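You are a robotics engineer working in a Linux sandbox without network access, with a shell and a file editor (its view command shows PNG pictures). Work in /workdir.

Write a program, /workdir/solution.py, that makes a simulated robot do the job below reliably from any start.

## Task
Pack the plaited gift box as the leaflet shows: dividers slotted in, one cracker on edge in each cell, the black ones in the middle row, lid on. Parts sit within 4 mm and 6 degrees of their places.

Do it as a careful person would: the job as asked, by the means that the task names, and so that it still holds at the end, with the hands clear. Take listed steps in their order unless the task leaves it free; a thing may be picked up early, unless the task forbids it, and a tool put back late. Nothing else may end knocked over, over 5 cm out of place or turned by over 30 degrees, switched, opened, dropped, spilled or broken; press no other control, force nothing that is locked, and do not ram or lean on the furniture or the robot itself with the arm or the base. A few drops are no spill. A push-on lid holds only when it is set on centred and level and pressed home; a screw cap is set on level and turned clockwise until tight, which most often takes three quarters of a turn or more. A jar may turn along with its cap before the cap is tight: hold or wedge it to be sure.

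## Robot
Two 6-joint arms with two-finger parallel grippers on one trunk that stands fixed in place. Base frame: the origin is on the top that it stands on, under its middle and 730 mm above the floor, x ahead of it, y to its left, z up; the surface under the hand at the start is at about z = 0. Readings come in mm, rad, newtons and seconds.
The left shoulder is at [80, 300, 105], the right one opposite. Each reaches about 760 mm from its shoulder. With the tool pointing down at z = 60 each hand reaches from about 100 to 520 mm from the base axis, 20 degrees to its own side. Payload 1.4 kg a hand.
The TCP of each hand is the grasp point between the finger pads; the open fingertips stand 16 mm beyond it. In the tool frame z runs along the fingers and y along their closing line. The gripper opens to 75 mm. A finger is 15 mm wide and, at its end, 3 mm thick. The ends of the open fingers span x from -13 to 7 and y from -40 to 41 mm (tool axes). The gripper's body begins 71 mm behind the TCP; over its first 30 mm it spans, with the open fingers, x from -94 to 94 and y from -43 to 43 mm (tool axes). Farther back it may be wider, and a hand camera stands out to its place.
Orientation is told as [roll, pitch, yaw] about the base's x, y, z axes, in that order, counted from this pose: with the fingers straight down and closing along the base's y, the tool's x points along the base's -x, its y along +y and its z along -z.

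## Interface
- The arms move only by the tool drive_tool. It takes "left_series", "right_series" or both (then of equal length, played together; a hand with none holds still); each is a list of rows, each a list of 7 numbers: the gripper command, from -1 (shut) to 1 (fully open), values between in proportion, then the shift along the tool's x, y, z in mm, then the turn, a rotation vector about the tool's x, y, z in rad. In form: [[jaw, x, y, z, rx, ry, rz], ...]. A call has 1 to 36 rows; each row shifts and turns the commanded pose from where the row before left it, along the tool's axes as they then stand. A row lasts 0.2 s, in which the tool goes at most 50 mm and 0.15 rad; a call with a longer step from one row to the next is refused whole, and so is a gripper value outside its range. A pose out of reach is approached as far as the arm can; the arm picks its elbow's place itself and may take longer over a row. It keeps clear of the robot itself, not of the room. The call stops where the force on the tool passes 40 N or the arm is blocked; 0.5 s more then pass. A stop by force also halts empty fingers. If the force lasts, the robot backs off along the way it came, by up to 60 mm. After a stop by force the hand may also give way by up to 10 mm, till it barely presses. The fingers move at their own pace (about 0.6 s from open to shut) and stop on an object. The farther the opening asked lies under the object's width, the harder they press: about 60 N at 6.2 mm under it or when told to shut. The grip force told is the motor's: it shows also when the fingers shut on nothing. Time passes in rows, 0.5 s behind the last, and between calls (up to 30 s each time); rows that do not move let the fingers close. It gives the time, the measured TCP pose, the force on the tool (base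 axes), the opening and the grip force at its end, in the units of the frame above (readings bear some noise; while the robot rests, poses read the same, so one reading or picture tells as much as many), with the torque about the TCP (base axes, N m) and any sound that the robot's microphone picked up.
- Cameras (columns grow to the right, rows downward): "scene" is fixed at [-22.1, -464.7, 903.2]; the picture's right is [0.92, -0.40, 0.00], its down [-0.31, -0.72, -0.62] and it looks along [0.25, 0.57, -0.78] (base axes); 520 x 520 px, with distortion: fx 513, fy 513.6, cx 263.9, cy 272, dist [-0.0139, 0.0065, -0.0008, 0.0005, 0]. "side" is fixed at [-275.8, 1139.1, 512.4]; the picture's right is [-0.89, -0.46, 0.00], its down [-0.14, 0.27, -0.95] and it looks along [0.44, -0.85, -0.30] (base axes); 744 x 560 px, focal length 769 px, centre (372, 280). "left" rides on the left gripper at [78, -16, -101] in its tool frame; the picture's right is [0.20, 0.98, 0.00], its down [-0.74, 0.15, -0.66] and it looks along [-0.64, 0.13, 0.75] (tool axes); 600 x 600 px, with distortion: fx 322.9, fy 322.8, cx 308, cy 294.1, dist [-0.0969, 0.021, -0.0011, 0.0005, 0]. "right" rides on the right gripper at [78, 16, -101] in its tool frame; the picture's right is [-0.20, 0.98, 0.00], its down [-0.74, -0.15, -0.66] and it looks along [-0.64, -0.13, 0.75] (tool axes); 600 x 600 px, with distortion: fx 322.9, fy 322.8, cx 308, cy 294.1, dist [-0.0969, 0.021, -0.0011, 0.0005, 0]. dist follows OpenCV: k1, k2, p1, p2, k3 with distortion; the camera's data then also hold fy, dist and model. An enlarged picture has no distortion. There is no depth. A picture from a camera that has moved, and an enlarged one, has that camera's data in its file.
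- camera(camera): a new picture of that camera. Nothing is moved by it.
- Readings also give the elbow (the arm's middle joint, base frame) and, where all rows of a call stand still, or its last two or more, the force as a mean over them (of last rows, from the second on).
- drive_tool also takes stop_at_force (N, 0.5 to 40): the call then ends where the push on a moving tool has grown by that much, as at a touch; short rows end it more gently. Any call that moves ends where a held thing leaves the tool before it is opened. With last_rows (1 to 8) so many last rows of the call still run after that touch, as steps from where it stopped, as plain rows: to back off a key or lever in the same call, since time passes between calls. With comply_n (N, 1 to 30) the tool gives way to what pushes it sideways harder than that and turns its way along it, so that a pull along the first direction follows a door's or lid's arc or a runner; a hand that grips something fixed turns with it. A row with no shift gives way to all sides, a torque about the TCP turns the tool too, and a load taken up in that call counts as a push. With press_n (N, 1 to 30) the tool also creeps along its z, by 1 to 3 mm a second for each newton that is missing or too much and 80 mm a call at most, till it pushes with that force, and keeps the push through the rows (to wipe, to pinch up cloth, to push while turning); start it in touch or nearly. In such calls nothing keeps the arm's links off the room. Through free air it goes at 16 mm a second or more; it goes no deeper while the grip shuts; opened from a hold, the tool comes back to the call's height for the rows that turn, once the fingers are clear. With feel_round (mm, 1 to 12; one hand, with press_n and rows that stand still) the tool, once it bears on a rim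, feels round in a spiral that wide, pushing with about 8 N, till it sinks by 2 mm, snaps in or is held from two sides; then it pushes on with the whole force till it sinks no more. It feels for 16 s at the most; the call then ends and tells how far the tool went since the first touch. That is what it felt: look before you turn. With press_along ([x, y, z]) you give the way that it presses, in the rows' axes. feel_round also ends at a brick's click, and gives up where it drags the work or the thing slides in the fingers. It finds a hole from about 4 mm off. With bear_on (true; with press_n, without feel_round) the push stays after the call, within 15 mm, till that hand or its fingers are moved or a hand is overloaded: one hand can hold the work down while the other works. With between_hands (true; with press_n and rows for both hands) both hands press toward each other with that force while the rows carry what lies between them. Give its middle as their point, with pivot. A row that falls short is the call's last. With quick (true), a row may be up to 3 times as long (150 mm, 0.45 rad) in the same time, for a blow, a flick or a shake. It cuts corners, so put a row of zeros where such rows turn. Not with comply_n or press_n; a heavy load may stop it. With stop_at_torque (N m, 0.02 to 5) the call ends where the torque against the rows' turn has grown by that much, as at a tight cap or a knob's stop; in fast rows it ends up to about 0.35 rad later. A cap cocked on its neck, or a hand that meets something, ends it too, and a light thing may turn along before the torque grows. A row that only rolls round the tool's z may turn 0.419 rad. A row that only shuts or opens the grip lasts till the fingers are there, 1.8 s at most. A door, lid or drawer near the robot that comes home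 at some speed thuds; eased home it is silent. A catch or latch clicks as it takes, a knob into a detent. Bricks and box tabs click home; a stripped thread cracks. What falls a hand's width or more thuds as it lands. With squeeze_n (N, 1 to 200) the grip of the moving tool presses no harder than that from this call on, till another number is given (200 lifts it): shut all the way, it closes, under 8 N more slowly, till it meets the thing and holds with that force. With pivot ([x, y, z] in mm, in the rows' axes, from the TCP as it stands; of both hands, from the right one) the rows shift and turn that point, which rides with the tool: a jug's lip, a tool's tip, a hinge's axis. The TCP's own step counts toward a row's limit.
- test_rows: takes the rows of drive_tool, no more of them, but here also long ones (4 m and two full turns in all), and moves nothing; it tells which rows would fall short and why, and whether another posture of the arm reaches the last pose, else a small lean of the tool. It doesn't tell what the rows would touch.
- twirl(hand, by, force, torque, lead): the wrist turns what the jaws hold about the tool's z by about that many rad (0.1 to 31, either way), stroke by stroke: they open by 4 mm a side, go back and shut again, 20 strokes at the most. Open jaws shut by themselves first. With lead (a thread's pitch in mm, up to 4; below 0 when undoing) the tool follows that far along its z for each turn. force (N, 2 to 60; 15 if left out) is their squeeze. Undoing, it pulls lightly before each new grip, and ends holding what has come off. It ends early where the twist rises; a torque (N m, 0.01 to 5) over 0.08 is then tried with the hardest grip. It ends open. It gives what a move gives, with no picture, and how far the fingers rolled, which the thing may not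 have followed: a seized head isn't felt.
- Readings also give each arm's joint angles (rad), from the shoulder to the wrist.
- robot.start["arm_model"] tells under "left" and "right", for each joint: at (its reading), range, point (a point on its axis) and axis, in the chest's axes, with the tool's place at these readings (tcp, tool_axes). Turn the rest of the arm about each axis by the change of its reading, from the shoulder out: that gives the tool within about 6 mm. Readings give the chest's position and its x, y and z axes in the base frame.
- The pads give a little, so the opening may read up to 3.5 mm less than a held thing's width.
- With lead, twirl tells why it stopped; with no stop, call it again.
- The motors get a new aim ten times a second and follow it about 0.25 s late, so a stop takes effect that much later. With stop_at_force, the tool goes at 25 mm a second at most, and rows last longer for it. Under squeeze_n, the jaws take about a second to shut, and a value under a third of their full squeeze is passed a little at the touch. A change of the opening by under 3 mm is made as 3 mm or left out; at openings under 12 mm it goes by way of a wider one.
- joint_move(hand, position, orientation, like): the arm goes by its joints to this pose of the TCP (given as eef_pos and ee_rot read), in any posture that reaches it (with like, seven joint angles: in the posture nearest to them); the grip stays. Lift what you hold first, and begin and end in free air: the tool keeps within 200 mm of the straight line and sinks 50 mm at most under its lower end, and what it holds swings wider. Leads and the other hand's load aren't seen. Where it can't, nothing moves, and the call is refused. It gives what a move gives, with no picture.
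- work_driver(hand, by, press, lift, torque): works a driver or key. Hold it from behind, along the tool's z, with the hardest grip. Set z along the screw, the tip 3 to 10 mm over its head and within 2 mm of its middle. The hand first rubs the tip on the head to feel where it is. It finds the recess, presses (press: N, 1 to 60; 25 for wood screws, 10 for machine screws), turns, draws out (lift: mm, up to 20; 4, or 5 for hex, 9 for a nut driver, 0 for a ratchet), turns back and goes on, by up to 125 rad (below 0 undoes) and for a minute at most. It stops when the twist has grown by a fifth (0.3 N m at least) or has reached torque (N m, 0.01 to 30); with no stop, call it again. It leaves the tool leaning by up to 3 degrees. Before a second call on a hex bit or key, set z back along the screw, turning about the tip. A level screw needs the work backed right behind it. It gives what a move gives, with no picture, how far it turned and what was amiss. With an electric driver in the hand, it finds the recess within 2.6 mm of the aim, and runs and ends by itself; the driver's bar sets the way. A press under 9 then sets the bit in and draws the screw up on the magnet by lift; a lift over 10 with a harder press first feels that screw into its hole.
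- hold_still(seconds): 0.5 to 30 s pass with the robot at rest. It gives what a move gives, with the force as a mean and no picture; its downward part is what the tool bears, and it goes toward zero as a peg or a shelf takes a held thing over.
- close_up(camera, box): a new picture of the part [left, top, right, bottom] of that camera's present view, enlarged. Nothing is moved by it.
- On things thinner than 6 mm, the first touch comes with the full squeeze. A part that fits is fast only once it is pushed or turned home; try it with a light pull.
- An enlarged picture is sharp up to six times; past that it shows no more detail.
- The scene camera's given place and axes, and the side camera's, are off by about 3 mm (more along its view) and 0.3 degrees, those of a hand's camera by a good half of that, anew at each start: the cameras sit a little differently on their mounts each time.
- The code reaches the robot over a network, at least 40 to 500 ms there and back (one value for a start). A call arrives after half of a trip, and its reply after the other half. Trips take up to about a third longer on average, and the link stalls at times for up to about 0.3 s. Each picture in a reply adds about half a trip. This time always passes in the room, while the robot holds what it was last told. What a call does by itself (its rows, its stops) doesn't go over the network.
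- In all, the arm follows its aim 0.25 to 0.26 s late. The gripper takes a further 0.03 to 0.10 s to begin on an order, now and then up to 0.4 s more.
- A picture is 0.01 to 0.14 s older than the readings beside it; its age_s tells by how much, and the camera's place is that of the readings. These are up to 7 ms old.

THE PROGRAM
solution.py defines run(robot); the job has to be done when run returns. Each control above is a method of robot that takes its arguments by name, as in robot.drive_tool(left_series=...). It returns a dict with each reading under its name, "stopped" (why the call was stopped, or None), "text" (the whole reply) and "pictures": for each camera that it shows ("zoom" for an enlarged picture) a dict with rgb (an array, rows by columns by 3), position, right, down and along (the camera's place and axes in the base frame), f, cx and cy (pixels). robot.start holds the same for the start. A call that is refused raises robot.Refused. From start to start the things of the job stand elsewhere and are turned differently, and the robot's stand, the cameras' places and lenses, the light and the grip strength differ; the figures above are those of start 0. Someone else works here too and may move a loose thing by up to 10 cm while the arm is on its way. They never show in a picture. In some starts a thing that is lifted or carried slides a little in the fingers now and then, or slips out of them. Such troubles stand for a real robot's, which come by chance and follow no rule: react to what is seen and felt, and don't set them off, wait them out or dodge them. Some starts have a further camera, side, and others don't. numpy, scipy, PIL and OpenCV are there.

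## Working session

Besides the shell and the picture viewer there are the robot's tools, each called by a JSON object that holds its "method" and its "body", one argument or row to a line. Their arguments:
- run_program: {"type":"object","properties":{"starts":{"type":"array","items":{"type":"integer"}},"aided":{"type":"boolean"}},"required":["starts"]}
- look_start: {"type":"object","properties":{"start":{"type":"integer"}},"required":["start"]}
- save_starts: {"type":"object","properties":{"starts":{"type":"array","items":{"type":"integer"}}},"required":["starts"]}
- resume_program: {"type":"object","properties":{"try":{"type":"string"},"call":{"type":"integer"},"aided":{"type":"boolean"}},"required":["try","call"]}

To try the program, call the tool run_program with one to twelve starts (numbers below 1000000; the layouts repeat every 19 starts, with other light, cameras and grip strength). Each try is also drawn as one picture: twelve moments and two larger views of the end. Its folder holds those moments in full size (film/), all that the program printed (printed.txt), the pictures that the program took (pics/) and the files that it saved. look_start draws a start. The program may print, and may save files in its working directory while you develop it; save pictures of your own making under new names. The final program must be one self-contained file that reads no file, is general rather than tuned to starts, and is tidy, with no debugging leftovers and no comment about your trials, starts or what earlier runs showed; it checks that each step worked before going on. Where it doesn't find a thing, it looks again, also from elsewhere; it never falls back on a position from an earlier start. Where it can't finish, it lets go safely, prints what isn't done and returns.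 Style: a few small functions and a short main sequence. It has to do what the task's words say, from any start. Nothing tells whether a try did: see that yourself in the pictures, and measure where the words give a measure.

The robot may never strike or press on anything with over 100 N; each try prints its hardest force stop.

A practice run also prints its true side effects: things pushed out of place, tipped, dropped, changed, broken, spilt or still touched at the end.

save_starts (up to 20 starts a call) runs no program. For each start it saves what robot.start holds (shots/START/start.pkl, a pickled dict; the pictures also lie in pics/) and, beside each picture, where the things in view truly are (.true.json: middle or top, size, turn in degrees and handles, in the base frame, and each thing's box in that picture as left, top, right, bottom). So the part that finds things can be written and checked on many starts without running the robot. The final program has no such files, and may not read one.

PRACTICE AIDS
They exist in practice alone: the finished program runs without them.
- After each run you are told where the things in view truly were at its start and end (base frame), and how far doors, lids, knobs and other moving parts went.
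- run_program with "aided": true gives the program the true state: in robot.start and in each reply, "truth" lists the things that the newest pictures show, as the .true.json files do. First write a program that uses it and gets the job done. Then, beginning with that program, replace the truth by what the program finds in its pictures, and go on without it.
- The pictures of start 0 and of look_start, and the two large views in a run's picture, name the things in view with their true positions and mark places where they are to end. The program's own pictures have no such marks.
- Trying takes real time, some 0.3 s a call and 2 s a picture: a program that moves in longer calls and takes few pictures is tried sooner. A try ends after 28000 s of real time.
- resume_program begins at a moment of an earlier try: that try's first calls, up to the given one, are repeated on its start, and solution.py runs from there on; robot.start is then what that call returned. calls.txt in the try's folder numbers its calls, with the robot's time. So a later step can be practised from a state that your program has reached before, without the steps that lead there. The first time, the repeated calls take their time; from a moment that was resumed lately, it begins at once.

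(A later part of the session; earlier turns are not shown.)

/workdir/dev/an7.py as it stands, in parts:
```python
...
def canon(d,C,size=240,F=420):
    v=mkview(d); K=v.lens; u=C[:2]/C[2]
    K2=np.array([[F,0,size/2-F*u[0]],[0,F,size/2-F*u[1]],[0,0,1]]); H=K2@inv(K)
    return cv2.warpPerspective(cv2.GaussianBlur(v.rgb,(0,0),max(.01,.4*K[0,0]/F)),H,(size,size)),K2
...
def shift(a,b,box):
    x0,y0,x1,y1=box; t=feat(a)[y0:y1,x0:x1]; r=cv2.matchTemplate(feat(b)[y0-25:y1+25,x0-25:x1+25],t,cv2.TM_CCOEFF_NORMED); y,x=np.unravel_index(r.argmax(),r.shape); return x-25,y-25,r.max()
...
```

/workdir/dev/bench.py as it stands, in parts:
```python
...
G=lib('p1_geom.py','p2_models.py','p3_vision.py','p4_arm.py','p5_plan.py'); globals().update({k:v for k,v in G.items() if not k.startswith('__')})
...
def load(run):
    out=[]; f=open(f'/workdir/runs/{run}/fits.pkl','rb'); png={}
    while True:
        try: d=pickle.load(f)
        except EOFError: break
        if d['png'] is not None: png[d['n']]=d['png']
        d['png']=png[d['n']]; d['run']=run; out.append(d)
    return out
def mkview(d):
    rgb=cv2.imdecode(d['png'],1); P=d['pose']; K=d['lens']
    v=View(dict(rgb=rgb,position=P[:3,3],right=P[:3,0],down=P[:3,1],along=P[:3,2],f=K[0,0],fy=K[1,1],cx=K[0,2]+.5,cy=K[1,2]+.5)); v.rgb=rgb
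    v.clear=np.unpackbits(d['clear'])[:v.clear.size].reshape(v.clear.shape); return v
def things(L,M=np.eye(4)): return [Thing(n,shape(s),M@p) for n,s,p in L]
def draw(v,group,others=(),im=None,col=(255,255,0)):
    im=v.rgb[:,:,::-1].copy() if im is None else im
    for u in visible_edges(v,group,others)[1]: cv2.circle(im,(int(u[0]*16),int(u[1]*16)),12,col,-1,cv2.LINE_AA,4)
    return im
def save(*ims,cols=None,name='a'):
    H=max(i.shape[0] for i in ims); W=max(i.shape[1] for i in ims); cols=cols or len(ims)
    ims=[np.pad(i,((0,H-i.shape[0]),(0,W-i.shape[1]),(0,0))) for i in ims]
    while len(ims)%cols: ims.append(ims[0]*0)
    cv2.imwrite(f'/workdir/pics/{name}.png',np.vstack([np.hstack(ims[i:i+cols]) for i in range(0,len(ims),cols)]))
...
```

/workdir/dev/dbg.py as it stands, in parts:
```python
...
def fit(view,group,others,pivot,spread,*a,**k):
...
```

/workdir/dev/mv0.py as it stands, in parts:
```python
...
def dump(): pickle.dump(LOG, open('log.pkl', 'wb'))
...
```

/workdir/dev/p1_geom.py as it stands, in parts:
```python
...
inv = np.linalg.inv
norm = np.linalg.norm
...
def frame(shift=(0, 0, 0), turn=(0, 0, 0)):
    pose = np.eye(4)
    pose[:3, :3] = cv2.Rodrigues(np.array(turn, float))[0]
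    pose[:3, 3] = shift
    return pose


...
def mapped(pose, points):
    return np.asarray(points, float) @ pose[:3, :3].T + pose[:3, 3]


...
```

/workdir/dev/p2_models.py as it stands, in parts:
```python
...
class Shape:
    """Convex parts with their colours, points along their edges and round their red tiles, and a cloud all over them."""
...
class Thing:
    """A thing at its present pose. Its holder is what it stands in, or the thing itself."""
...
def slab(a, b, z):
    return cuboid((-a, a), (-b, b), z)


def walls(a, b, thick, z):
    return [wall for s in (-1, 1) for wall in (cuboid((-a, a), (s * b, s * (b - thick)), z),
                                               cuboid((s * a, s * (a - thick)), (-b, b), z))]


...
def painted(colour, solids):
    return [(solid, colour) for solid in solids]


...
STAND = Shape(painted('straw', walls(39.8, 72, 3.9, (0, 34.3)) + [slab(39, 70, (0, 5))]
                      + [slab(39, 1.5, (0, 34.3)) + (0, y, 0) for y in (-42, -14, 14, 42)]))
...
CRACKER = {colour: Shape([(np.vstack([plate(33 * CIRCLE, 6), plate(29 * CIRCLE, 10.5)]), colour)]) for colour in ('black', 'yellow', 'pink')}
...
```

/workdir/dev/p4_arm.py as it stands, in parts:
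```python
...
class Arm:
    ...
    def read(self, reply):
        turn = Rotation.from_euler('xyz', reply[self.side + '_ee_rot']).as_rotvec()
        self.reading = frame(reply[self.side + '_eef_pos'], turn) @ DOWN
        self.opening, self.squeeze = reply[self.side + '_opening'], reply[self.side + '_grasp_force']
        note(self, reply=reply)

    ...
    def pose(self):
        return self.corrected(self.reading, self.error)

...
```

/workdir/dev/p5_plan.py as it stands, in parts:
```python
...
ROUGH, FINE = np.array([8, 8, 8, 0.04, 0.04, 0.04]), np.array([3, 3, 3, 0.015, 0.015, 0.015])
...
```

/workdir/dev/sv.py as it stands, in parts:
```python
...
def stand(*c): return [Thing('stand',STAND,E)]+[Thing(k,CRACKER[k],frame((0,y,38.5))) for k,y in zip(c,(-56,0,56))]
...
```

```bash
cd /workdir/dev; grep -h "^      T" ../runs/060_start15[26]/log.txt | head -12 | cut -c1-250; cat > an9.py <<'E'
from bench import *
import glob
from multiprocessing import Pool
np.set_printoptions(precision=1,suppress=True,linewidth=200,sign=' ',floatmode='fixed')
VAR={'all':lambda n:True,'nojig':lambda n:n!='jig','box':lambda n:n=='box','boxdiv':lambda n:n in('box','long','short'),'div':lambda n:n in('long','short'),'jig':lambda n:n=='jig'}
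def job(f):
    out=[]
    for c in pickle.load(open(f,'rb')):
        if c['p0'][2]>41: continue
        res={k:[] for k in VAR}
        for i in (1,4,7,10):
            d=c['views'][i]; v=mkview(d); Q=min((p for nm,sh,p in d['others'] if nm==c['name']),key=lambda p:-p[2,3]); C=inv(v.pose)@Q
            v.pose=inv(d['M'])@v.pose; est=v.pose@C; true=est[:3,3]+est[:3,:3]@c['te'][i]
            A=things(d['group']); O=things(d['others']); O=[o if norm(o.pose-Q)>1e-6 else Thing(o.name,o.shape,est) for o in O]
            for k,sel in VAR.items():
                M,s=fit(v,[t for t in A if sel(t.name)],O+[t for t in A if not sel(t.name)],frame(v.pose[:3,3]),FINE,tries=2)
                res[k].append(true-(inv(M)@est)[:3,3])
        out.append((c['run'][9:],c['name'],c['side'],{k:np.array(v) for k,v in res.items()}))
    return out
if __name__=='__main__':
    R=sum(Pool(2).map(job,sorted(glob.glob('/tmp/pk_060*'))),[]); pickle.dump(R,open('/tmp/R9.pkl','wb'))
    for k in VAR:
        E=np.array([r[3][k] for r in R]); print('%-7s'%k,'mean',E.mean((0,1)),'sd',E.std((0,1)),'of means',E.mean(1).std(0),'per run y',np.array([np.median([r[3][k][:,1] for r in R if r[0]==run]) for run in sorted({r[0] for r in R})]))
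E
time OMP_NUM_THREADS=1 OPENBLAS_NUM_THREADS=1 PYTHONPATH=.:$PYTHONPATH python3 an9.py
```

```text
      T lid(143,-218,36)y-78 t0 long(159,224,27)y-95 t0 long(197,220,27)y-95 t0 short(121,227,27)y-95 t0 black(-141,167,38)y-73 t90 yellow(-88,184,38)y-73 t90 pink(-35,201,38)y-73 t90 pink(-156,-229,38)y-60 t90 black(-107,-201,38)y-60 t90 yellow(-59,
      T short(122,227,27)y-95 t0 cooling(-107,-201,17)y-60 t0 slotted(160,224,9)y-95 t0
      T box(1,-1,32)y-90 t0
      T long(19,-2,43)y90 t1
      T long(19,-2,36)y90 t1
      T long(19,-2,33)y90 t1
      T long(19,-2,32)y90 t0
      T short(122,227,27)y-96 t0
      T long(-16,-1,43)y90 t1
      T long(-16,-2,36)y90 t1
      T long(-16,-1,33)y90 t1
      T long(-16,-2,32)y90 t0
all     mean [-0.0 -0.2  1.3] sd [ 0.7  1.3  1.0] of means [ 0.6  1.3  1.0] per run y [-1.5 -1.0 -0.4  2.0 -1.2 -1.1  0.5 -0.6  0.4  0.3]
nojig   mean [-0.1 -0.2  1.4] sd [ 0.7  1.3  1.1] of means [ 0.6  1.2  1.0] per run y [-1.4 -0.9 -0.3  2.0 -1.2 -1.1  0.6 -0.7  0.3  0.3]
box     mean [-0.1 -0.2  1.1] sd [ 0.5  1.2  1.0] of means [ 0.5  1.2  0.9] per run y [-1.4 -1.0 -0.4  1.5 -1.1 -1.3  0.8 -0.8  0.5  0.4]
boxdiv  mean [-0.0 -0.2  1.4] sd [ 0.7  1.3  1.0] of means [ 0.6  1.2  0.9] per run y [-1.4 -0.9 -0.2  2.0 -1.2 -1.1  0.6 -0.7  0.4  0.3]
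div     mean [ 0.2 -0.2  3.0] sd [ 0.8  1.7  1.8] of means [ 0.7  1.5  1.5] per run y [-1.0 -1.0 -0.3  2.3 -0.6  0.1 -0.7 -1.0  1.0 -0.6]
jig     mean [-0.2  0.2  0.6] sd [ 0.9  1.4  1.3] of means [ 0.8  1.3  1.2] per run y [-0.6  0.4 -0.3  1.4 -0.4 -0.7  1.1  0.0  0.4  0.9]
real	3m1.417s
user	5m1.786s
sys	0m1.929s
```

```bash
cd /workdir/dev; cat > an10.py <<'E'
from bench import *
import glob
# data set: last pick view, with the true cracker centre in the camera frame
D=[]
for f in sorted(glob.glob('/tmp/pk_060*')):
    for c in pickle.load(open(f,'rb')):
        if c['p0'][2]>41 or c['pick'][-1]['group'][0][0]!='stand': continue
        T=[]
        for d,te in list(zip(c['views'],c['te']))[:9]:
            Q=min((p for nm,sh,p in d['others'] if nm==c['name']),key=lambda p:-p[2,3]); T.append(mapped(inv(d['pose'])@Q,te))
        D.append(dict(run=c['run'][9:],name=c['name'],side=c['side'],p0=c['p0'],pick=c['pick'],true=np.median(T,0)))
pickle.dump(D,open('/tmp/stand.pkl','wb'))
ims=[]
for c in D:
    if (c['run'],c['name']) in (('152','black'),('156','pink'),('170','pink')):
        d=c['pick'][-1]; v=mkview(d); v.pose=inv(d['M'])@v.pose; ims.append(draw(v,things(d['group']),things(d['others'])))
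print(ims[0].shape); save(*ims,cols=3)
E
PYTHONPATH=.:$PYTHONPATH python3 an10.py
```

```text
(600, 600, 3)
```

View /workdir/pics/a.png

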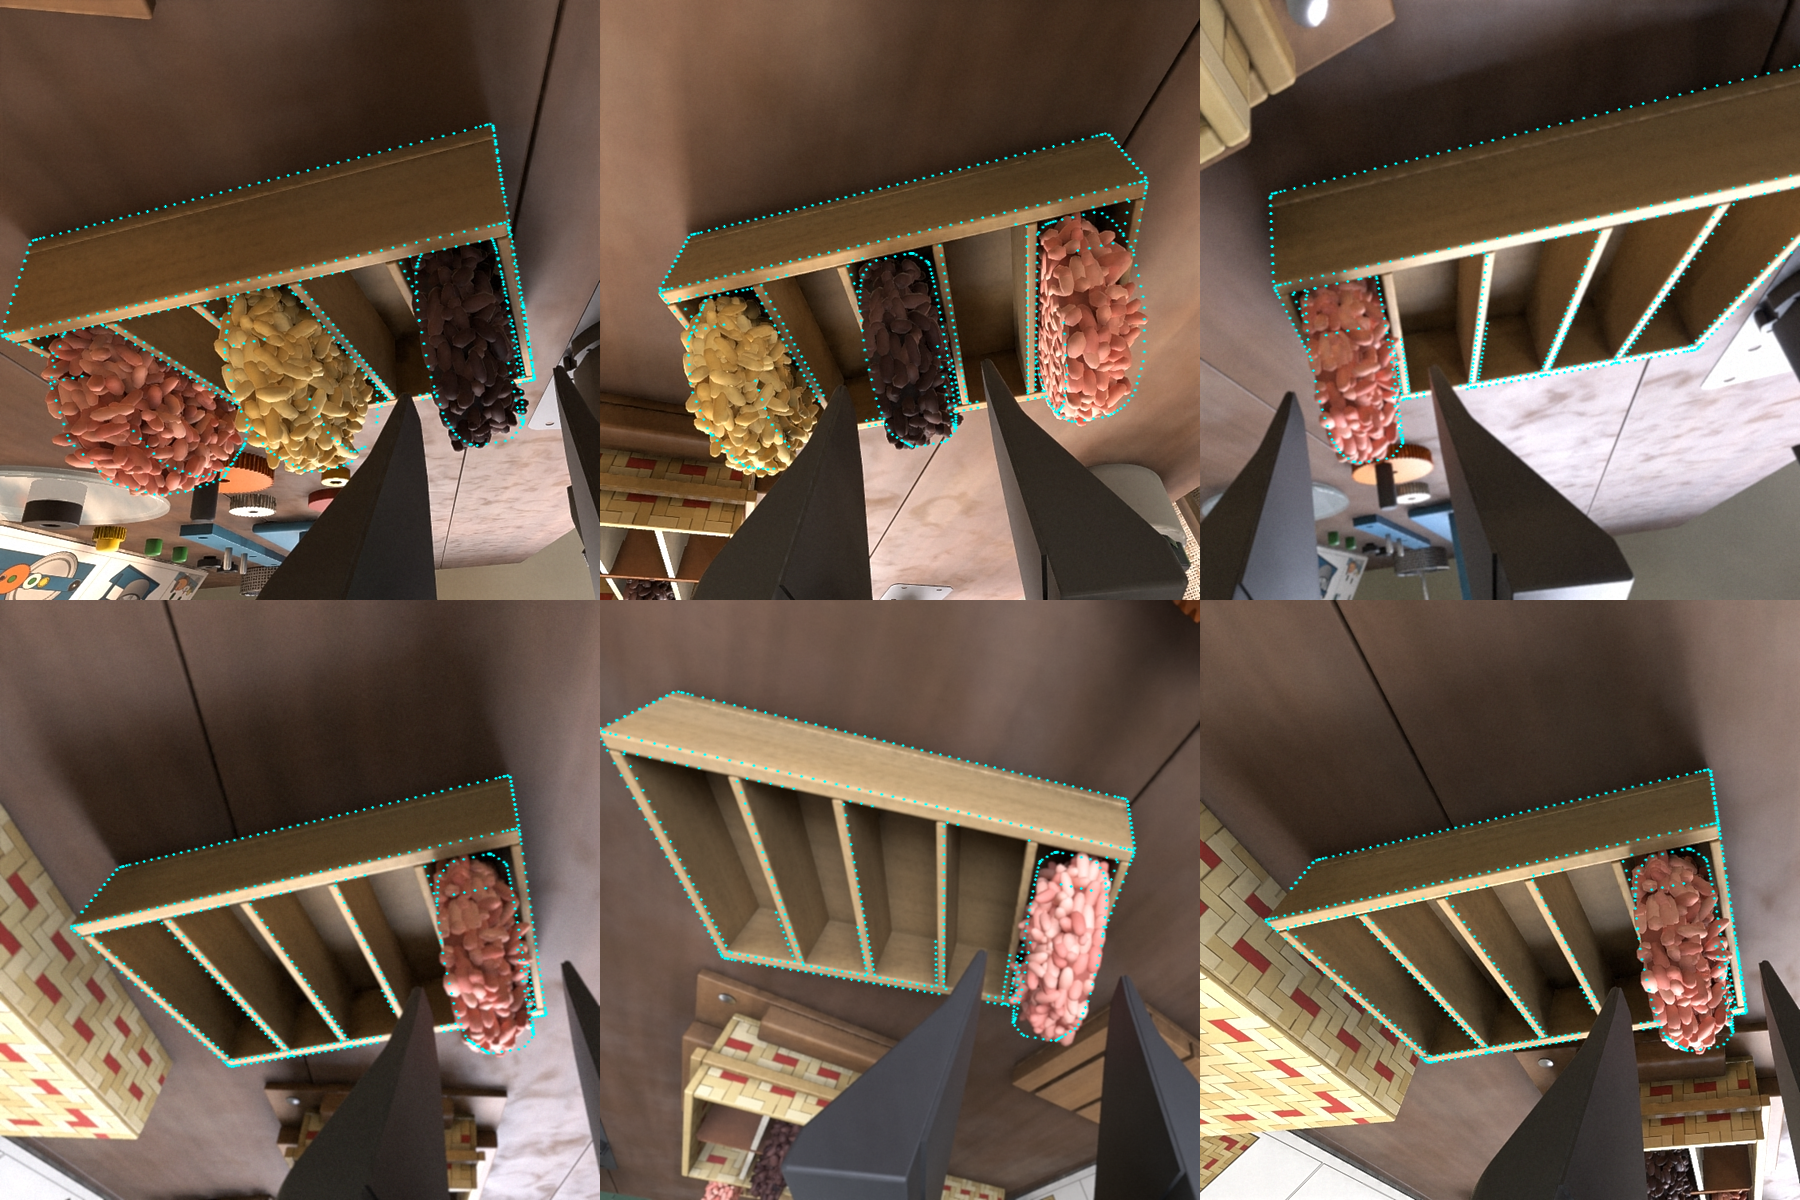

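```bash
cd /workdir/dev; cat > an11.py <<'E'
from bench import *
np.set_printoptions(precision=1,suppress=True,linewidth=200,sign=' ',floatmode='fixed')
ims=[]
for run in('156','170'):
    c=[c for c in pickle.load(open('/tmp/pk_060_start%s.pkl'%run,'rb')) if c['name']=='pink' and c['p0'][2]<41][1]
    for i in (2,12):
        d=c['views'][i]; v=mkview(d); Q=min((p for nm,sh,p in d['others'] if nm==c['name']),key=lambda p:-p[2,3]); C=inv(v.pose)@Q
        v.pose=inv(d['M'])@v.pose; im=draw(v,things(d['group']),things(d['others'])); im=draw(v,[Thing('pink',CRACKER['pink'],v.pose@C)],things(d['group']),im,(0,255,0))
        ims.append(cv2.resize(im,None,fx=1.4,fy=1.4)); print(run,i,c['te'][i],C[:3,3],(inv(d['group'][0][2])@v.pose@C)[:3,3],v.lens[0,0],d['sc'])
save(*ims,cols=2)
E
PYTHONPATH=.:$PYTHONPATH python3 an11.py; grep -h "^      T\|^== " ../runs/060_start156/log.txt | tail -32 | cut -c1-150
```

```text
156 2 [-3.2 -0.3 -0.4] [  3.5 -29.7 154.0] [ 39.2 -37.0 103.7] 486.5 0.30295001281465306
156 12 [-3.2  0.9 -0.2] [  3.3 -29.9 154.0] [ 39.3 -34.9  52.3] 424.2 0.2789775872157355
170 2 [-0.4 -0.2  1.7] [  1.7 -30.5 153.2] [ 39.4 -37.4 102.3] 487.3 0.3715842279876231
170 12 [-1.9  1.1 -0.8] [  1.7 -30.1 153.2] [ 40.6 -36.7  53.2] 432.4 0.3462045293729311
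      T long(-18,1,32)y-91 t0 yellow(35,-44,44)y89 t90
      T pink(-34,41,44)y-91 t90
== pink right True [-0.2  0.  -1. ] 43 [ 246.5 -223.1   38.5] [0. 0. 1.]
      T cooling(11,-231,17)y-71 t0
      T pink(-34,-39,45)y-90 t90 black(-4,-40,43)y89 t90
      T pink(-34,-38,44)y-90 t90
      T pink(-34,-38,43)y-90 t90 black(0,-40,44)y89 t97
== pink left True [ 0.2  0.  -1. ] 34.5 [254.4 -11.7  43.4] [-0.1 -0.   1. ]
      T pink(-37,-39,44)y-92 t88
      T pink(-37,-37,44)y-92 t87
      T pink(-39,-37,43)y-92 t90
== pink left True [ 0.2  0.  -1. ] 34.5 [249.9 -11.5  43.4] [-0. -0.  1.]
      T pink(-36,-38,44)y-91 t89
      T long(-17,1,32)y-91 t0 pink(-37,-39,43)y-91 t90
== lid right True [-0.4  0.  -0.9] 36 [ 465.7 -184.3    0. ] [0. 0. 1.]
      T lid(175,-210,65)y-91 t1
      T lid(-2,2,128)y-90 t1
      T lid(-3,-1,127)y-91 t5
      T lid(-4,0,119)y-91 t5
      T lid(-3,1,114)y-91 t5
      T lid(-4,0,110)y-90 t5
      T lid(-4,2,106)y-91 t5
      T lid(-5,1,100)y-91 t5
      T lid(-4,2,97)y-91 t5
      T lid(-4,1,94)y-90 t5 long(-17,0,32)y-91 t0 pink(-37,-39,44)y-91 t90
      T lid(-3,0,94)y-90 t5 long(18,0,32)y-90 t0 yellow(35,-45,44)y89 t90 box(0,-1,32)y-90 t0
      T lid(-3,0,91)y-91 t5 yellow(35,-45,44)y90 t90
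      T lid(-1,-1,84)y-91 t3 short(0,1,32)y0 t0
      T lid(0,-2,84)y-91 t1 long(18,0,32)y-91 t0 short(0,1,32)y-1 t0 yellow(35,-45,44)y89 t90 box(0,-1,32)y-91 t0
      T lid(0,-2,81)y-91 t1
      T lid(0,-2,78)y-91 t1
      T lid(1,-2,78)y-91 t0
```

View /workdir/pics/a.png

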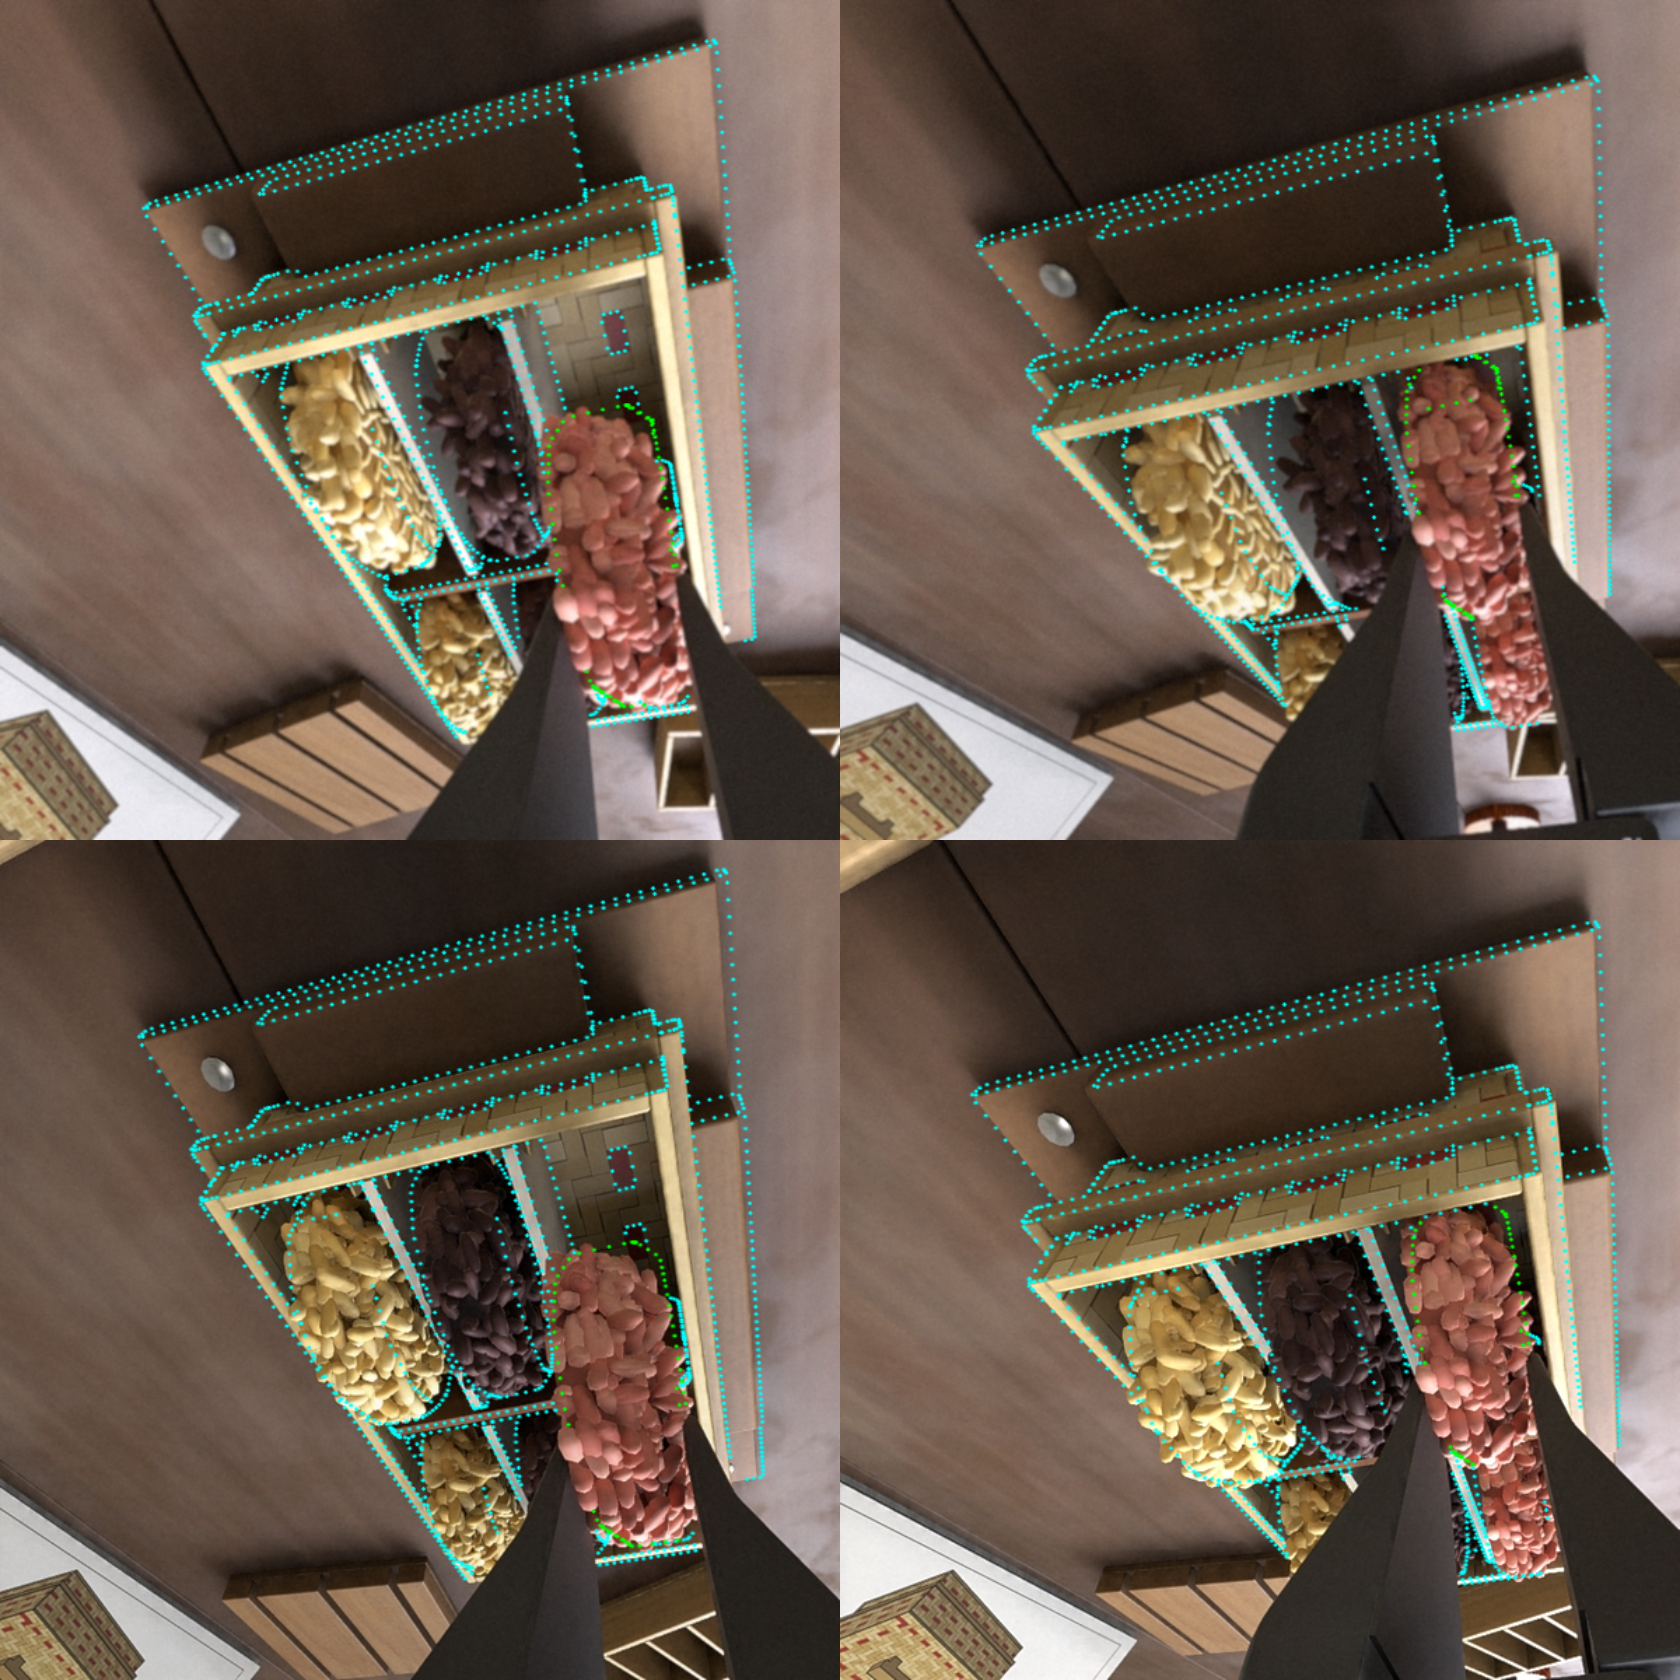

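```bash
cd /workdir/dev; cat > an12.py <<'E'
from bench import *
from multiprocessing import Pool
import copy
np.set_printoptions(precision=2,suppress=True,linewidth=200,sign=' ',floatmode='fixed')
D=pickle.load(open('/tmp/stand.pkl','rb'))
def only(S,sel):
    S=copy.copy(S); k=sel(S.points); S.points,S.tangents,S.inward=S.points[k],S.tangents[k],S.inward[k]; return S
def stand(a=39.8,b=72,t=3.9,h=34.3,f=1.5): return Shape(painted('straw', walls(a,b,t,(0,h)) + [slab(39, 70, (0, 5))] + [slab(39, f, (0,h)) + (0, y, 0) for y in (-42, -14, 14, 42)]))
VAR={'asis':(STAND,1,1.5),'nocr':(STAND,0,1.5),'top':(only(STAND,lambda p:p[:,2]>30),0,1.5),'nobot':(only(STAND,lambda p:p[:,2]>3),0,1.5),'blur1':(STAND,0,1.0),'40':(stand(40,72,4,34),0,1.5),'35':(stand(40,72,4,35),0,1.5)}
def job(c):
    d=c['pick'][-1]; out={}
    for k,(S,cr,blur) in VAR.items():
        v=mkview(d); v.pose=inv(d['M'])@v.pose; G=things(d['group']); O=things(d['others']); G[0].shape=S
        P=min((t.pose for t in G if t.name==c['name']),key=lambda p:norm(p[:3,3]-c['p0']))
        M,s=fit(v,G if cr else G[:1],O+([] if cr else G[1:]),frame(v.pose[:3,3]),FINE,tries=2,blur=blur)
        cam=inv(P)@inv(M)@v.pose; sg=np.sign(cam[0,3]); out[k]=mapped(cam,c['true'])*(sg,sg,1)
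    return out
if __name__=='__main__':
    R=Pool(2).map(job,D)
    for k in VAR:
        E=np.array([r[k] for r in R]); print('%-7s'%k,'mean',E.mean(0),'sd',E.std(0),'corr xz %.2f'%np.corrcoef(E[:,0],E[:,2])[0,1],'diff',(E-[r['asis'] for r in R]).std(0))
E
time OMP_NUM_THREADS=1 OPENBLAS_NUM_THREADS=1 PYTHONPATH=.:$PYTHONPATH python3 an12.py
```

```text
asis    mean [-0.00  0.16  1.94] sd [ 1.36  1.36  1.99] corr xz 0.11 diff [ 0.00  0.00  0.00]
nocr    mean [-0.03  0.06  1.75] sd [ 1.35  1.31  1.76] corr xz 0.03 diff [ 0.27  0.35  0.74]
top     mean [ 0.14  0.05  1.79] sd [ 1.45  1.32  1.81] corr xz 0.06 diff [ 0.50  0.40  0.78]
nobot   mean [ 0.09  0.05  1.70] sd [ 1.40  1.36  1.69] corr xz -0.01 diff [ 0.39  0.34  0.75]
blur1   mean [-0.03  0.07  1.75] sd [ 1.35  1.31  1.77] corr xz 0.03 diff [ 0.27  0.35  0.74]
40      mean [ 0.13  0.08  1.60] sd [ 1.34  1.31  1.76] corr xz 0.02 diff [ 0.27  0.34  0.74]
35      mean [ 0.49  0.04  2.56] sd [ 1.36  1.33  1.73] corr xz -0.02 diff [ 0.31  0.35  0.76]
real	0m36.656s
user	1m7.253s
sys	0m0.467s
```

```bash
cd /workdir/dev; cat > an13.py <<'E'
from bench import *
import glob
np.set_printoptions(precision=1,suppress=True,linewidth=200,sign=' ',floatmode='fixed')
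exec(open('an7.py').read().split('R=[];ims')[0].split('floatmode')[1].split('\n',1)[1])
R=[]
for f in sorted(glob.glob('/tmp/pk_060*')):
    for c in pickle.load(open(f,'rb')):
        if c['p0'][2]>41: continue
        d=c['pick'][-1]; P=min((p for nm,sh,p in d['group']+d['others'] if nm==c['name']),key=lambda p:norm(p[:3,3]-c['p0'])); cam=inv(d['M'])@d['pose']; Cp=inv(cam)@P; C=Cp[:3,3]
        a,K=canon(d,C); b=canon(c['views'][0],C)[0]
        s=shift(a,b,(102,70,138,150)); k=(norm(C)-33)/420
        v=c['views'][3]; Q=min((p for nm,sh,p in v['others'] if nm==c['name']),key=lambda p:-p[2,3]); Ch=inv(v['pose'])@Q
        te=Ch[:3,:3]@np.mean(c['te'][:-2],0); u=C/norm(C); ex=np.cross([0,1,0],u); ex/=norm(ex); B=np.array([ex,np.cross(u,ex),u])
        pred=B@(Ch[:3,3]-C); res=np.array(s[:2])*k-pred[:2]
        print(c['run'][9:],c['name'][0],c['side'][0],'pred',pred,'img',np.array(s[:2])*k,'res',res,'te',B@te)
        R.append([*pred,*res,*(B@te)])
R=np.array(R); np.set_printoptions(precision=2); print(R.mean(0),R.std(0)); print(np.corrcoef(R.T)[5:])
E
PYTHONPATH=.:$PYTHONPATH python3 an13.py | tail -42; awk '/^== pink/{f++} f==2' ../runs/060_start156/log.txt | sed -n 20,52p | cut -c1-140
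```

```text
156 p r pred [ 1.4  0.4 -0.8] img [ 0.6  0.6] res [-0.8  0.2] te [ 0.9  1.9  2.1]
158 b r pred [-1.3  1.1 -1.6] img [ 0.3  0.9] res [ 1.6 -0.2] te [ 0.4  2.2 -0.7]
158 b r pred [-1.1 -0.3 -0.3] img [ 0.0  0.3] res [ 1.1  0.6] te [ 1.4  1.3 -2.2]
158 b r pred [-2.5  2.7 -1.7] img [ 2.0  1.2] res [ 4.5 -1.5] te [ 0.6  3.1 -1.9]
158 y r pred [-0.7 -1.0 -0.7] img [ 0.6 -0.6] res [ 1.2  0.5] te [ 0.6  1.8  0.1]
158 y r pred [-2.2 -0.9 -1.3] img [ 0.3 -1.7] res [ 2.5 -0.8] te [ 0.7  1.5 -0.5]
158 p r pred [-1.3  1.2 -0.7] img [-0.6  0.6] res [ 0.7 -0.6] te [ 0.7  1.5 -0.8]
158 p r pred [-2.7 -0.4 -0.3] img [ 0.6 -0.6] res [ 3.3 -0.2] te [ 1.3  3.9 -1.5]
160 b l pred [-2.0 -0.2 -1.6] img [-0.6  0.3] res [ 1.4  0.5] te [ 0.2  1.5 -1.5]
160 b r pred [ 2.6  0.3 -0.9] img [ 0.9  0.3] res [-1.7  0.0] te [ 0.1 -0.5 -1.8]
160 y l pred [-2.8  0.0 -1.5] img [-0.6 -0.3] res [ 2.2 -0.3] te [ 0.4  1.6 -0.3]
160 y r pred [ 1.8  0.5 -0.2] img [-0.3  0.3] res [-2.0 -0.2] te [ 0.4 -1.2 -2.3]
160 p l pred [-2.8 -0.6 -1.7] img [-0.3  0.0] res [ 2.5  0.6] te [ 0.2  0.6 -0.8]
160 p r pred [ 1.1  1.1 -0.5] img [ 0.9  1.4] res [-0.2  0.4] te [-0.9  0.2 -1.3]
162 b r pred [-0.5 -3.5  1.7] img [ 2.0 -3.1] res [ 2.5  0.3] te [ 1.3  1.2 -0.6]
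162 b r pred [ 0.2  0.6 -0.4] img [-0.6  0.3] res [-0.8 -0.3] te [ 0.9  1.2 -0.0]
162 y r pred [-1.2  2.0 -0.8] img [-0.6  1.7] res [ 0.6 -0.3] te [ 1.1  0.6 -0.1]
162 y r pred [-1.1  1.3 -0.9] img [-0.6  1.4] res [ 0.5  0.1] te [ 1.0  1.7 -0.3]
162 p l pred [ 1.8  1.5 -1.0] img [-1.8  1.5] res [-3.6 -0.0] te [-0.7  0.4 -0.3]
162 p l pred [ 2.2  0.1  0.5] img [-0.9 -1.4] res [-3.1 -1.5] te [-0.2  1.0 -0.6]
165 b l pred [-0.8  0.5 -1.4] img [-0.6  0.3] res [ 0.2 -0.2] te [-0.7  1.6 -1.0]
165 b r pred [ 0.7  1.3 -0.4] img [-0.6  1.5] res [-1.2  0.2] te [ 0.1 -0.2 -1.0]
165 y r pred [ 1.1 -0.8  0.0] img [ 0.9 -0.9] res [-0.3 -0.0] te [ 0.0 -0.3 -1.2]
165 y r pred [ 1.5  0.3 -0.4] img [ 0.3  0.0] res [-1.2 -0.3] te [-0.5 -0.3 -0.3]
165 p l pred [-1.3  0.9 -1.2] img [-0.3  1.2] res [ 1.0  0.3] te [-0.2  1.6 -0.3]
165 p r pred [-0.1 -0.3 -0.7] img [ 0.6  0.3] res [ 0.7  0.6] te [-0.8  0.8 -0.3]
167 b r pred [-1.4  1.3 -1.1] img [ 0.3  0.6] res [ 1.7 -0.7] te [ 0.2  1.3 -3.9]
167 b r pred [-1.0  1.1 -0.9] img [ 1.8  0.6] res [ 2.8 -0.6] te [-0.1  0.6 -2.7]
167 y r pred [-1.3  0.3 -0.1] img [-0.3  0.0] res [ 1.0 -0.3] te [-0.1  0.5 -0.3]
167 y r pred [-1.2  2.1 -1.7] img [ 0.9  1.8] res [ 2.1 -0.3] te [-0.0 -0.1 -0.5]
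167 p r pred [-1.4  0.9 -1.0] img [ 1.2  0.3] res [ 2.6 -0.6] te [ 0.8  0.7 -1.1]
167 p r pred [-1.8  0.9 -0.8] img [ 1.2  0.6] res [ 3.0 -0.3] te [ 1.2  1.7 -1.2]
170 b r pred [ 0.6  0.9 -1.2] img [-0.3  0.9] res [-0.9 -0.0] te [-0.1  0.6 -1.9]
170 b r pred [ 1.9  0.2 -1.5] img [-0.3  0.9] res [-2.2  0.7] te [ 0.2  0.7 -1.0]
170 y l pred [-1.0 -0.4 -1.0] img [-0.6 -0.3] res [ 0.4  0.1] te [-0.3 -0.4 -0.9]
170 y r pred [ 1.6  0.5 -1.1] img [-0.6  2.1] res [-2.2  1.6] te [ 0.1  2.3 -3.0]
170 p l pred [-2.5 -0.8  0.2] img [-1.2 -0.6] res [ 1.3  0.2] te [ 0.5 -1.0 -1.7]
170 p r pred [ 1.6  0.8 -1.2] img [ 0.3  0.9] res [-1.3  0.1] te [-0.4  1.5 -0.3]
[-0.32  0.25 -0.63  0.45 -0.07  0.14  1.01 -0.83] [ 1.44  1.42  0.87  1.81  0.71  0.62  1.04  1.22]
[[-0.37 -0.04  0.01  0.38 -0.04  1.00  0.19 -0.11]
 [-0.26 -0.10 -0.12  0.21  0.02  0.19  1.00  0.22]
 [ 0.16 -0.27  0.12 -0.16  0.08 -0.11  0.22  1.00]]
   fing 405 sc 0.19 [-0.9  3.1  0.3]
   fing 405 sc 0.21 [-2.2  2.2 -0. ]
   fit 405 stand          sc 0.38 n 547 d [-0.2  0.2  0.5] [-0.1 -0.1  0.1]
  r t1514 n1 sum [ 1.9 -0.2  5.1] at [ 246.1 -225.7   78.1] F [1.0, -0.6, -0.3] op 43.0 0.0  
   fing 406 sc 0.17 [-0.8  3.1  0.4]
   fing 406 sc 0.26 [-2.3  2.1  0.3]
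   fit 406 stand          sc 0.39 n 557 d [ 0.  -0.1  0.1] [-0.   0.1 -0.2]
  r t1516 n1 sum [ 2.3 -0.2  6.7] at [ 246.1 -226.3   70.9] F [-0.3, 0.3, 0.6] op 43.0 0.2  
   fing 407 sc 0.13 [-0.9  2.9  0.2]
   fing 407 sc 0.26 [-1.2  1.7  0.1]
   fit 407 stand          sc 0.37 n 552 d [-0.1  0.2 -0.7] [ 0.  -0.1  0.1]
GRIP [ 0.   0.5 -0.4 -0.  -0.1  0. ] mount [-2.8  2.2  2.5] 172
  r t1517 n1 sum [0. 0. 0.] at [ 246.  -226.7   71.5] F [-0.1, -0.2, 0.2] op 35.9 0.0  
  r t1518 n1 sum [0. 0. 0.] at [ 246.1 -226.9   71.5] F [0.0, -0.1, 0.5] op 33.0 0.1  
  r t1519 n1 sum [0. 0. 0.] at [ 246.1 -227.    71.5] F [0.7, -0.4, 1.1] op 30.0 0.0  
  r t1520 n1 sum [0. 0. 0.] at [ 245.9 -227.1   71.7] F [-0.5, -0.5, -0.2] op 27.1 0.0  
  r t1521 n1 sum [0. 0. 0.] at [ 245.9 -227.1   71.7] F [-0.7, 0.8, 0.3] op 43.0 0.1  
  r t1522 n1 sum [0. 0. 0.] at [ 245.9 -227.1   71.6] F [0.6, 0.5, 0.9] op 35.1 0.1  
  r t1523 n1 sum [0. 0. 0.] at [ 245.8 -227.1   71.6] F [-0.4, 0.3, 0.1] op 31.9 0.0  
  r t1524 n1 sum [0. 0. 0.] at [ 245.9 -227.3   71.3] F [0.3, 0.0, 0.5] op 29.0 0.0  
  r t1526 n1 sum [0. 0. 0.] at [ 246.1 -227.2   71.2] F [0.5, -0.6, 1.0] op 26.0 0.1  
  r t1527 n1 sum [0. 0. 0.] at [ 246.1 -227.1   71.2] F [1.0, -0.2, 1.1] op 43.0 0.1  
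  r t1528 n1 sum [0. 0. 0.] at [ 246.1 -227.1   71.2] F [-0.6, -0.2, 0.1] op 34.0 0.3  
  r t1529 n1 sum [0. 0. 0.] at [ 246.1 -227.1   71.2] F [-0.2, -0.2, 0.3] op 31.1 0.2  
  r t1530 n1 sum [0. 0. 0.] at [ 245.9 -227.2   71.1] F [0.5, 0.4, -0.4] op 27.9 0.1  
  r t1531 n1 sum [0. 0. 0.] at [ 245.9 -227.2   71.1] F [-0.4, -0.1, 0.1] op 25.0 0.1  
  r t1532 n1 sum [0. 0. 0.] at [ 245.9 -227.2   71.1] F [0.2, -0.3, 0.9] op 43.0 0.1  
  r t1534 n1 sum [0. 0. 0.] at [ 245.9 -227.2   71.1] F [-0.2, 0.3, 0.7] op 33.0 0.0  
  r t1535 n1 sum [0. 0. 0.] at [ 245.8 -227.3   71. ] F [0.2, 0.4, 0.0] op 30.0 0.2  
  r t1536 n1 sum [0. 0. 0.] at [ 245.8 -227.3   71. ] F [0.1, 0.2, -1.1] op 27.1 0.0  
  r t1536 n1 sum [0. 0. 0.] at [ 245.8 -227.3   71. ] F [-0.7, -0.4, 0.0] op 23.9 0.0  
  r t1537 n1 sum [0. 0. 0.] at [ 245.8 -227.3   71. ] F [1.5, 0.2, -0.6] op 43.0 0.0  
  r t1538 n1 sum [0. 0. 0.] at [ 245.8 -227.4   70.7] F [-0.1, 0.1, 0.4] op 31.9 0.1  
```

```bash
cd /workdir/dev; awk '/^== yellow/{f++} f==5' ../runs/060_start156/log.txt | grep -v "fing \|fit " | awk '/GRIP/{g=1} /^ERR/{g=0} {if(g){n++; if(n>1 && $0~/sum \[0. 0. 0.\]/ && $0~/op [0-9.]+ 0\.[0-9]/) next} print}' | grep -v "^OPEN" | cut -c1-135 | awk '!/^  r t/ || /op 2[0-9]/ && c++<5' | head -50
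```

```text
== yellow right True [-0.2  0.  -1. ] 34.5 [320.6 -10.9  41.9] [-0.1  0.   1. ]
      T black(-3,-41,44)y90 t88
GRIP [ 0.9 -0.  -0.6  0.5 -0.2 -0.2] mount [-2.8  2.1  1.8] 94
  r t1222 n1 sum [0. 0. 0.] at [316.2 -15.6  79.5] F [-0.7, 0.5, 0.2] op 23.1 1.2  
  r t1228 n1 sum [0. 0. 0.] at [316.3 -15.6  79.6] F [0.1, 0.3, 0.4] op 22.9 3.9  
  r t1229 n5 sum [ -7.9  -2.7 -34. ] at [315.1 -17.4 107.6] F [-1.1, -0.1, -1.1] op 22.9 4.3  
  r t1231 n4 sum [-11.4 -11.1 -55.6] at [322.6 -18.8 171.7] F [-2.9, -2.0, -2.2] op 22.9 3.6  
      T short(0,1,32)y0 t0 black(-2,-41,43)y90 t90
  r t1233 n3 sum [ 4.5 -0.2 13.1] at [319.9 -17.3 152.3] F [-0.1, -0.4, 0.5] op 22.9 3.2  
ERR 72 [ 1.  -0.1  3.1 -0.5 -0.3  0.1] true-est [-0.3 -2.   1.9] y1 t95
ERR 65 [ 0.4  0.8 -1.2 -0.3 -0.3  0.2] true-est [ 0.3 -1.8  2.2] y1 t95
ERR 59 [ 0.1  0.5 -1.7  0.1  0.2 -0.1] true-est [ 0.6 -1.5  2.7] y0 t95
ERR 54 [ 0.6 -0.   0.9  0.   0.1 -0.2] true-est [ 0.2 -2.   2.1] y0 t95
ERR 50 [-0.4 -0.1  0.5  0.   0.   0.3] true-est [ 0.1 -2.   2.5] y1 t95
ERR 46 [-0.8 -0.8 -0.3 -0.  -0.   0. ] true-est [ 0.5 -2.3  2.3] y0 t95
ERR 42 [ 0.1 -0.8 -0.5 -0.6 -0.2  0. ] true-est [-0.3 -2.2  2.5] y0 t95
ERR 38 [-0.3 -0.5  0.9  0.3  0.3  0. ] true-est [ 0.1 -1.5  2.1] y0 t94
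ERR 34 [-0.5 -0.4  0.5  0.5  0.3  0.1] true-est [ 0.2 -1.6  2.5] y0 t94
ERR 27 [ 1.2  1.4  3.8  0.3  0.2 -0. ] true-est [ 0.6 -1.4  2.2] y0 t94
ERR 20 [ 2.   1.4 -0.6 -0.  -0.3 -0.1] true-est [-0.2 -2.4  2.6] y0 t95
ERR 14 [ 0.7  1.  -0.9 -0.1 -0.3 -0.2] true-est [ 0.1 -2.   2.9] y0 t94
ERR 9 [-0.1 -0.7 -3.2 -0.3 -0.3 -0.1] true-est [-0.1 -2.4  2.2] y0 t95
ERR 4 [-0.3 -0.2 -0.3 -0.1 -0.2  0.3] true-est [ 0.1 -1.8  2.3] y1 t94
      T yellow(32,-40,45)y90 t94
ERR 0 [-0.2 -0.6 -0.7 -0.1 -0.1 -0.1] true-est [-0.  -2.4  2.7] y0 t94
      T yellow(30,-40,43)y90 t90
FOUND yellow h[338, 340, 342] in box at [ 31.1 -38.5  42.5] z-row [ 0. 12. 99.] true-est [ 1.5 -1.1  0.7] y0 t90 | ye0.29 ye-0.03 ye-0.
TROUBLE yellow off [-1.7 -3.9 -0.5] box
```

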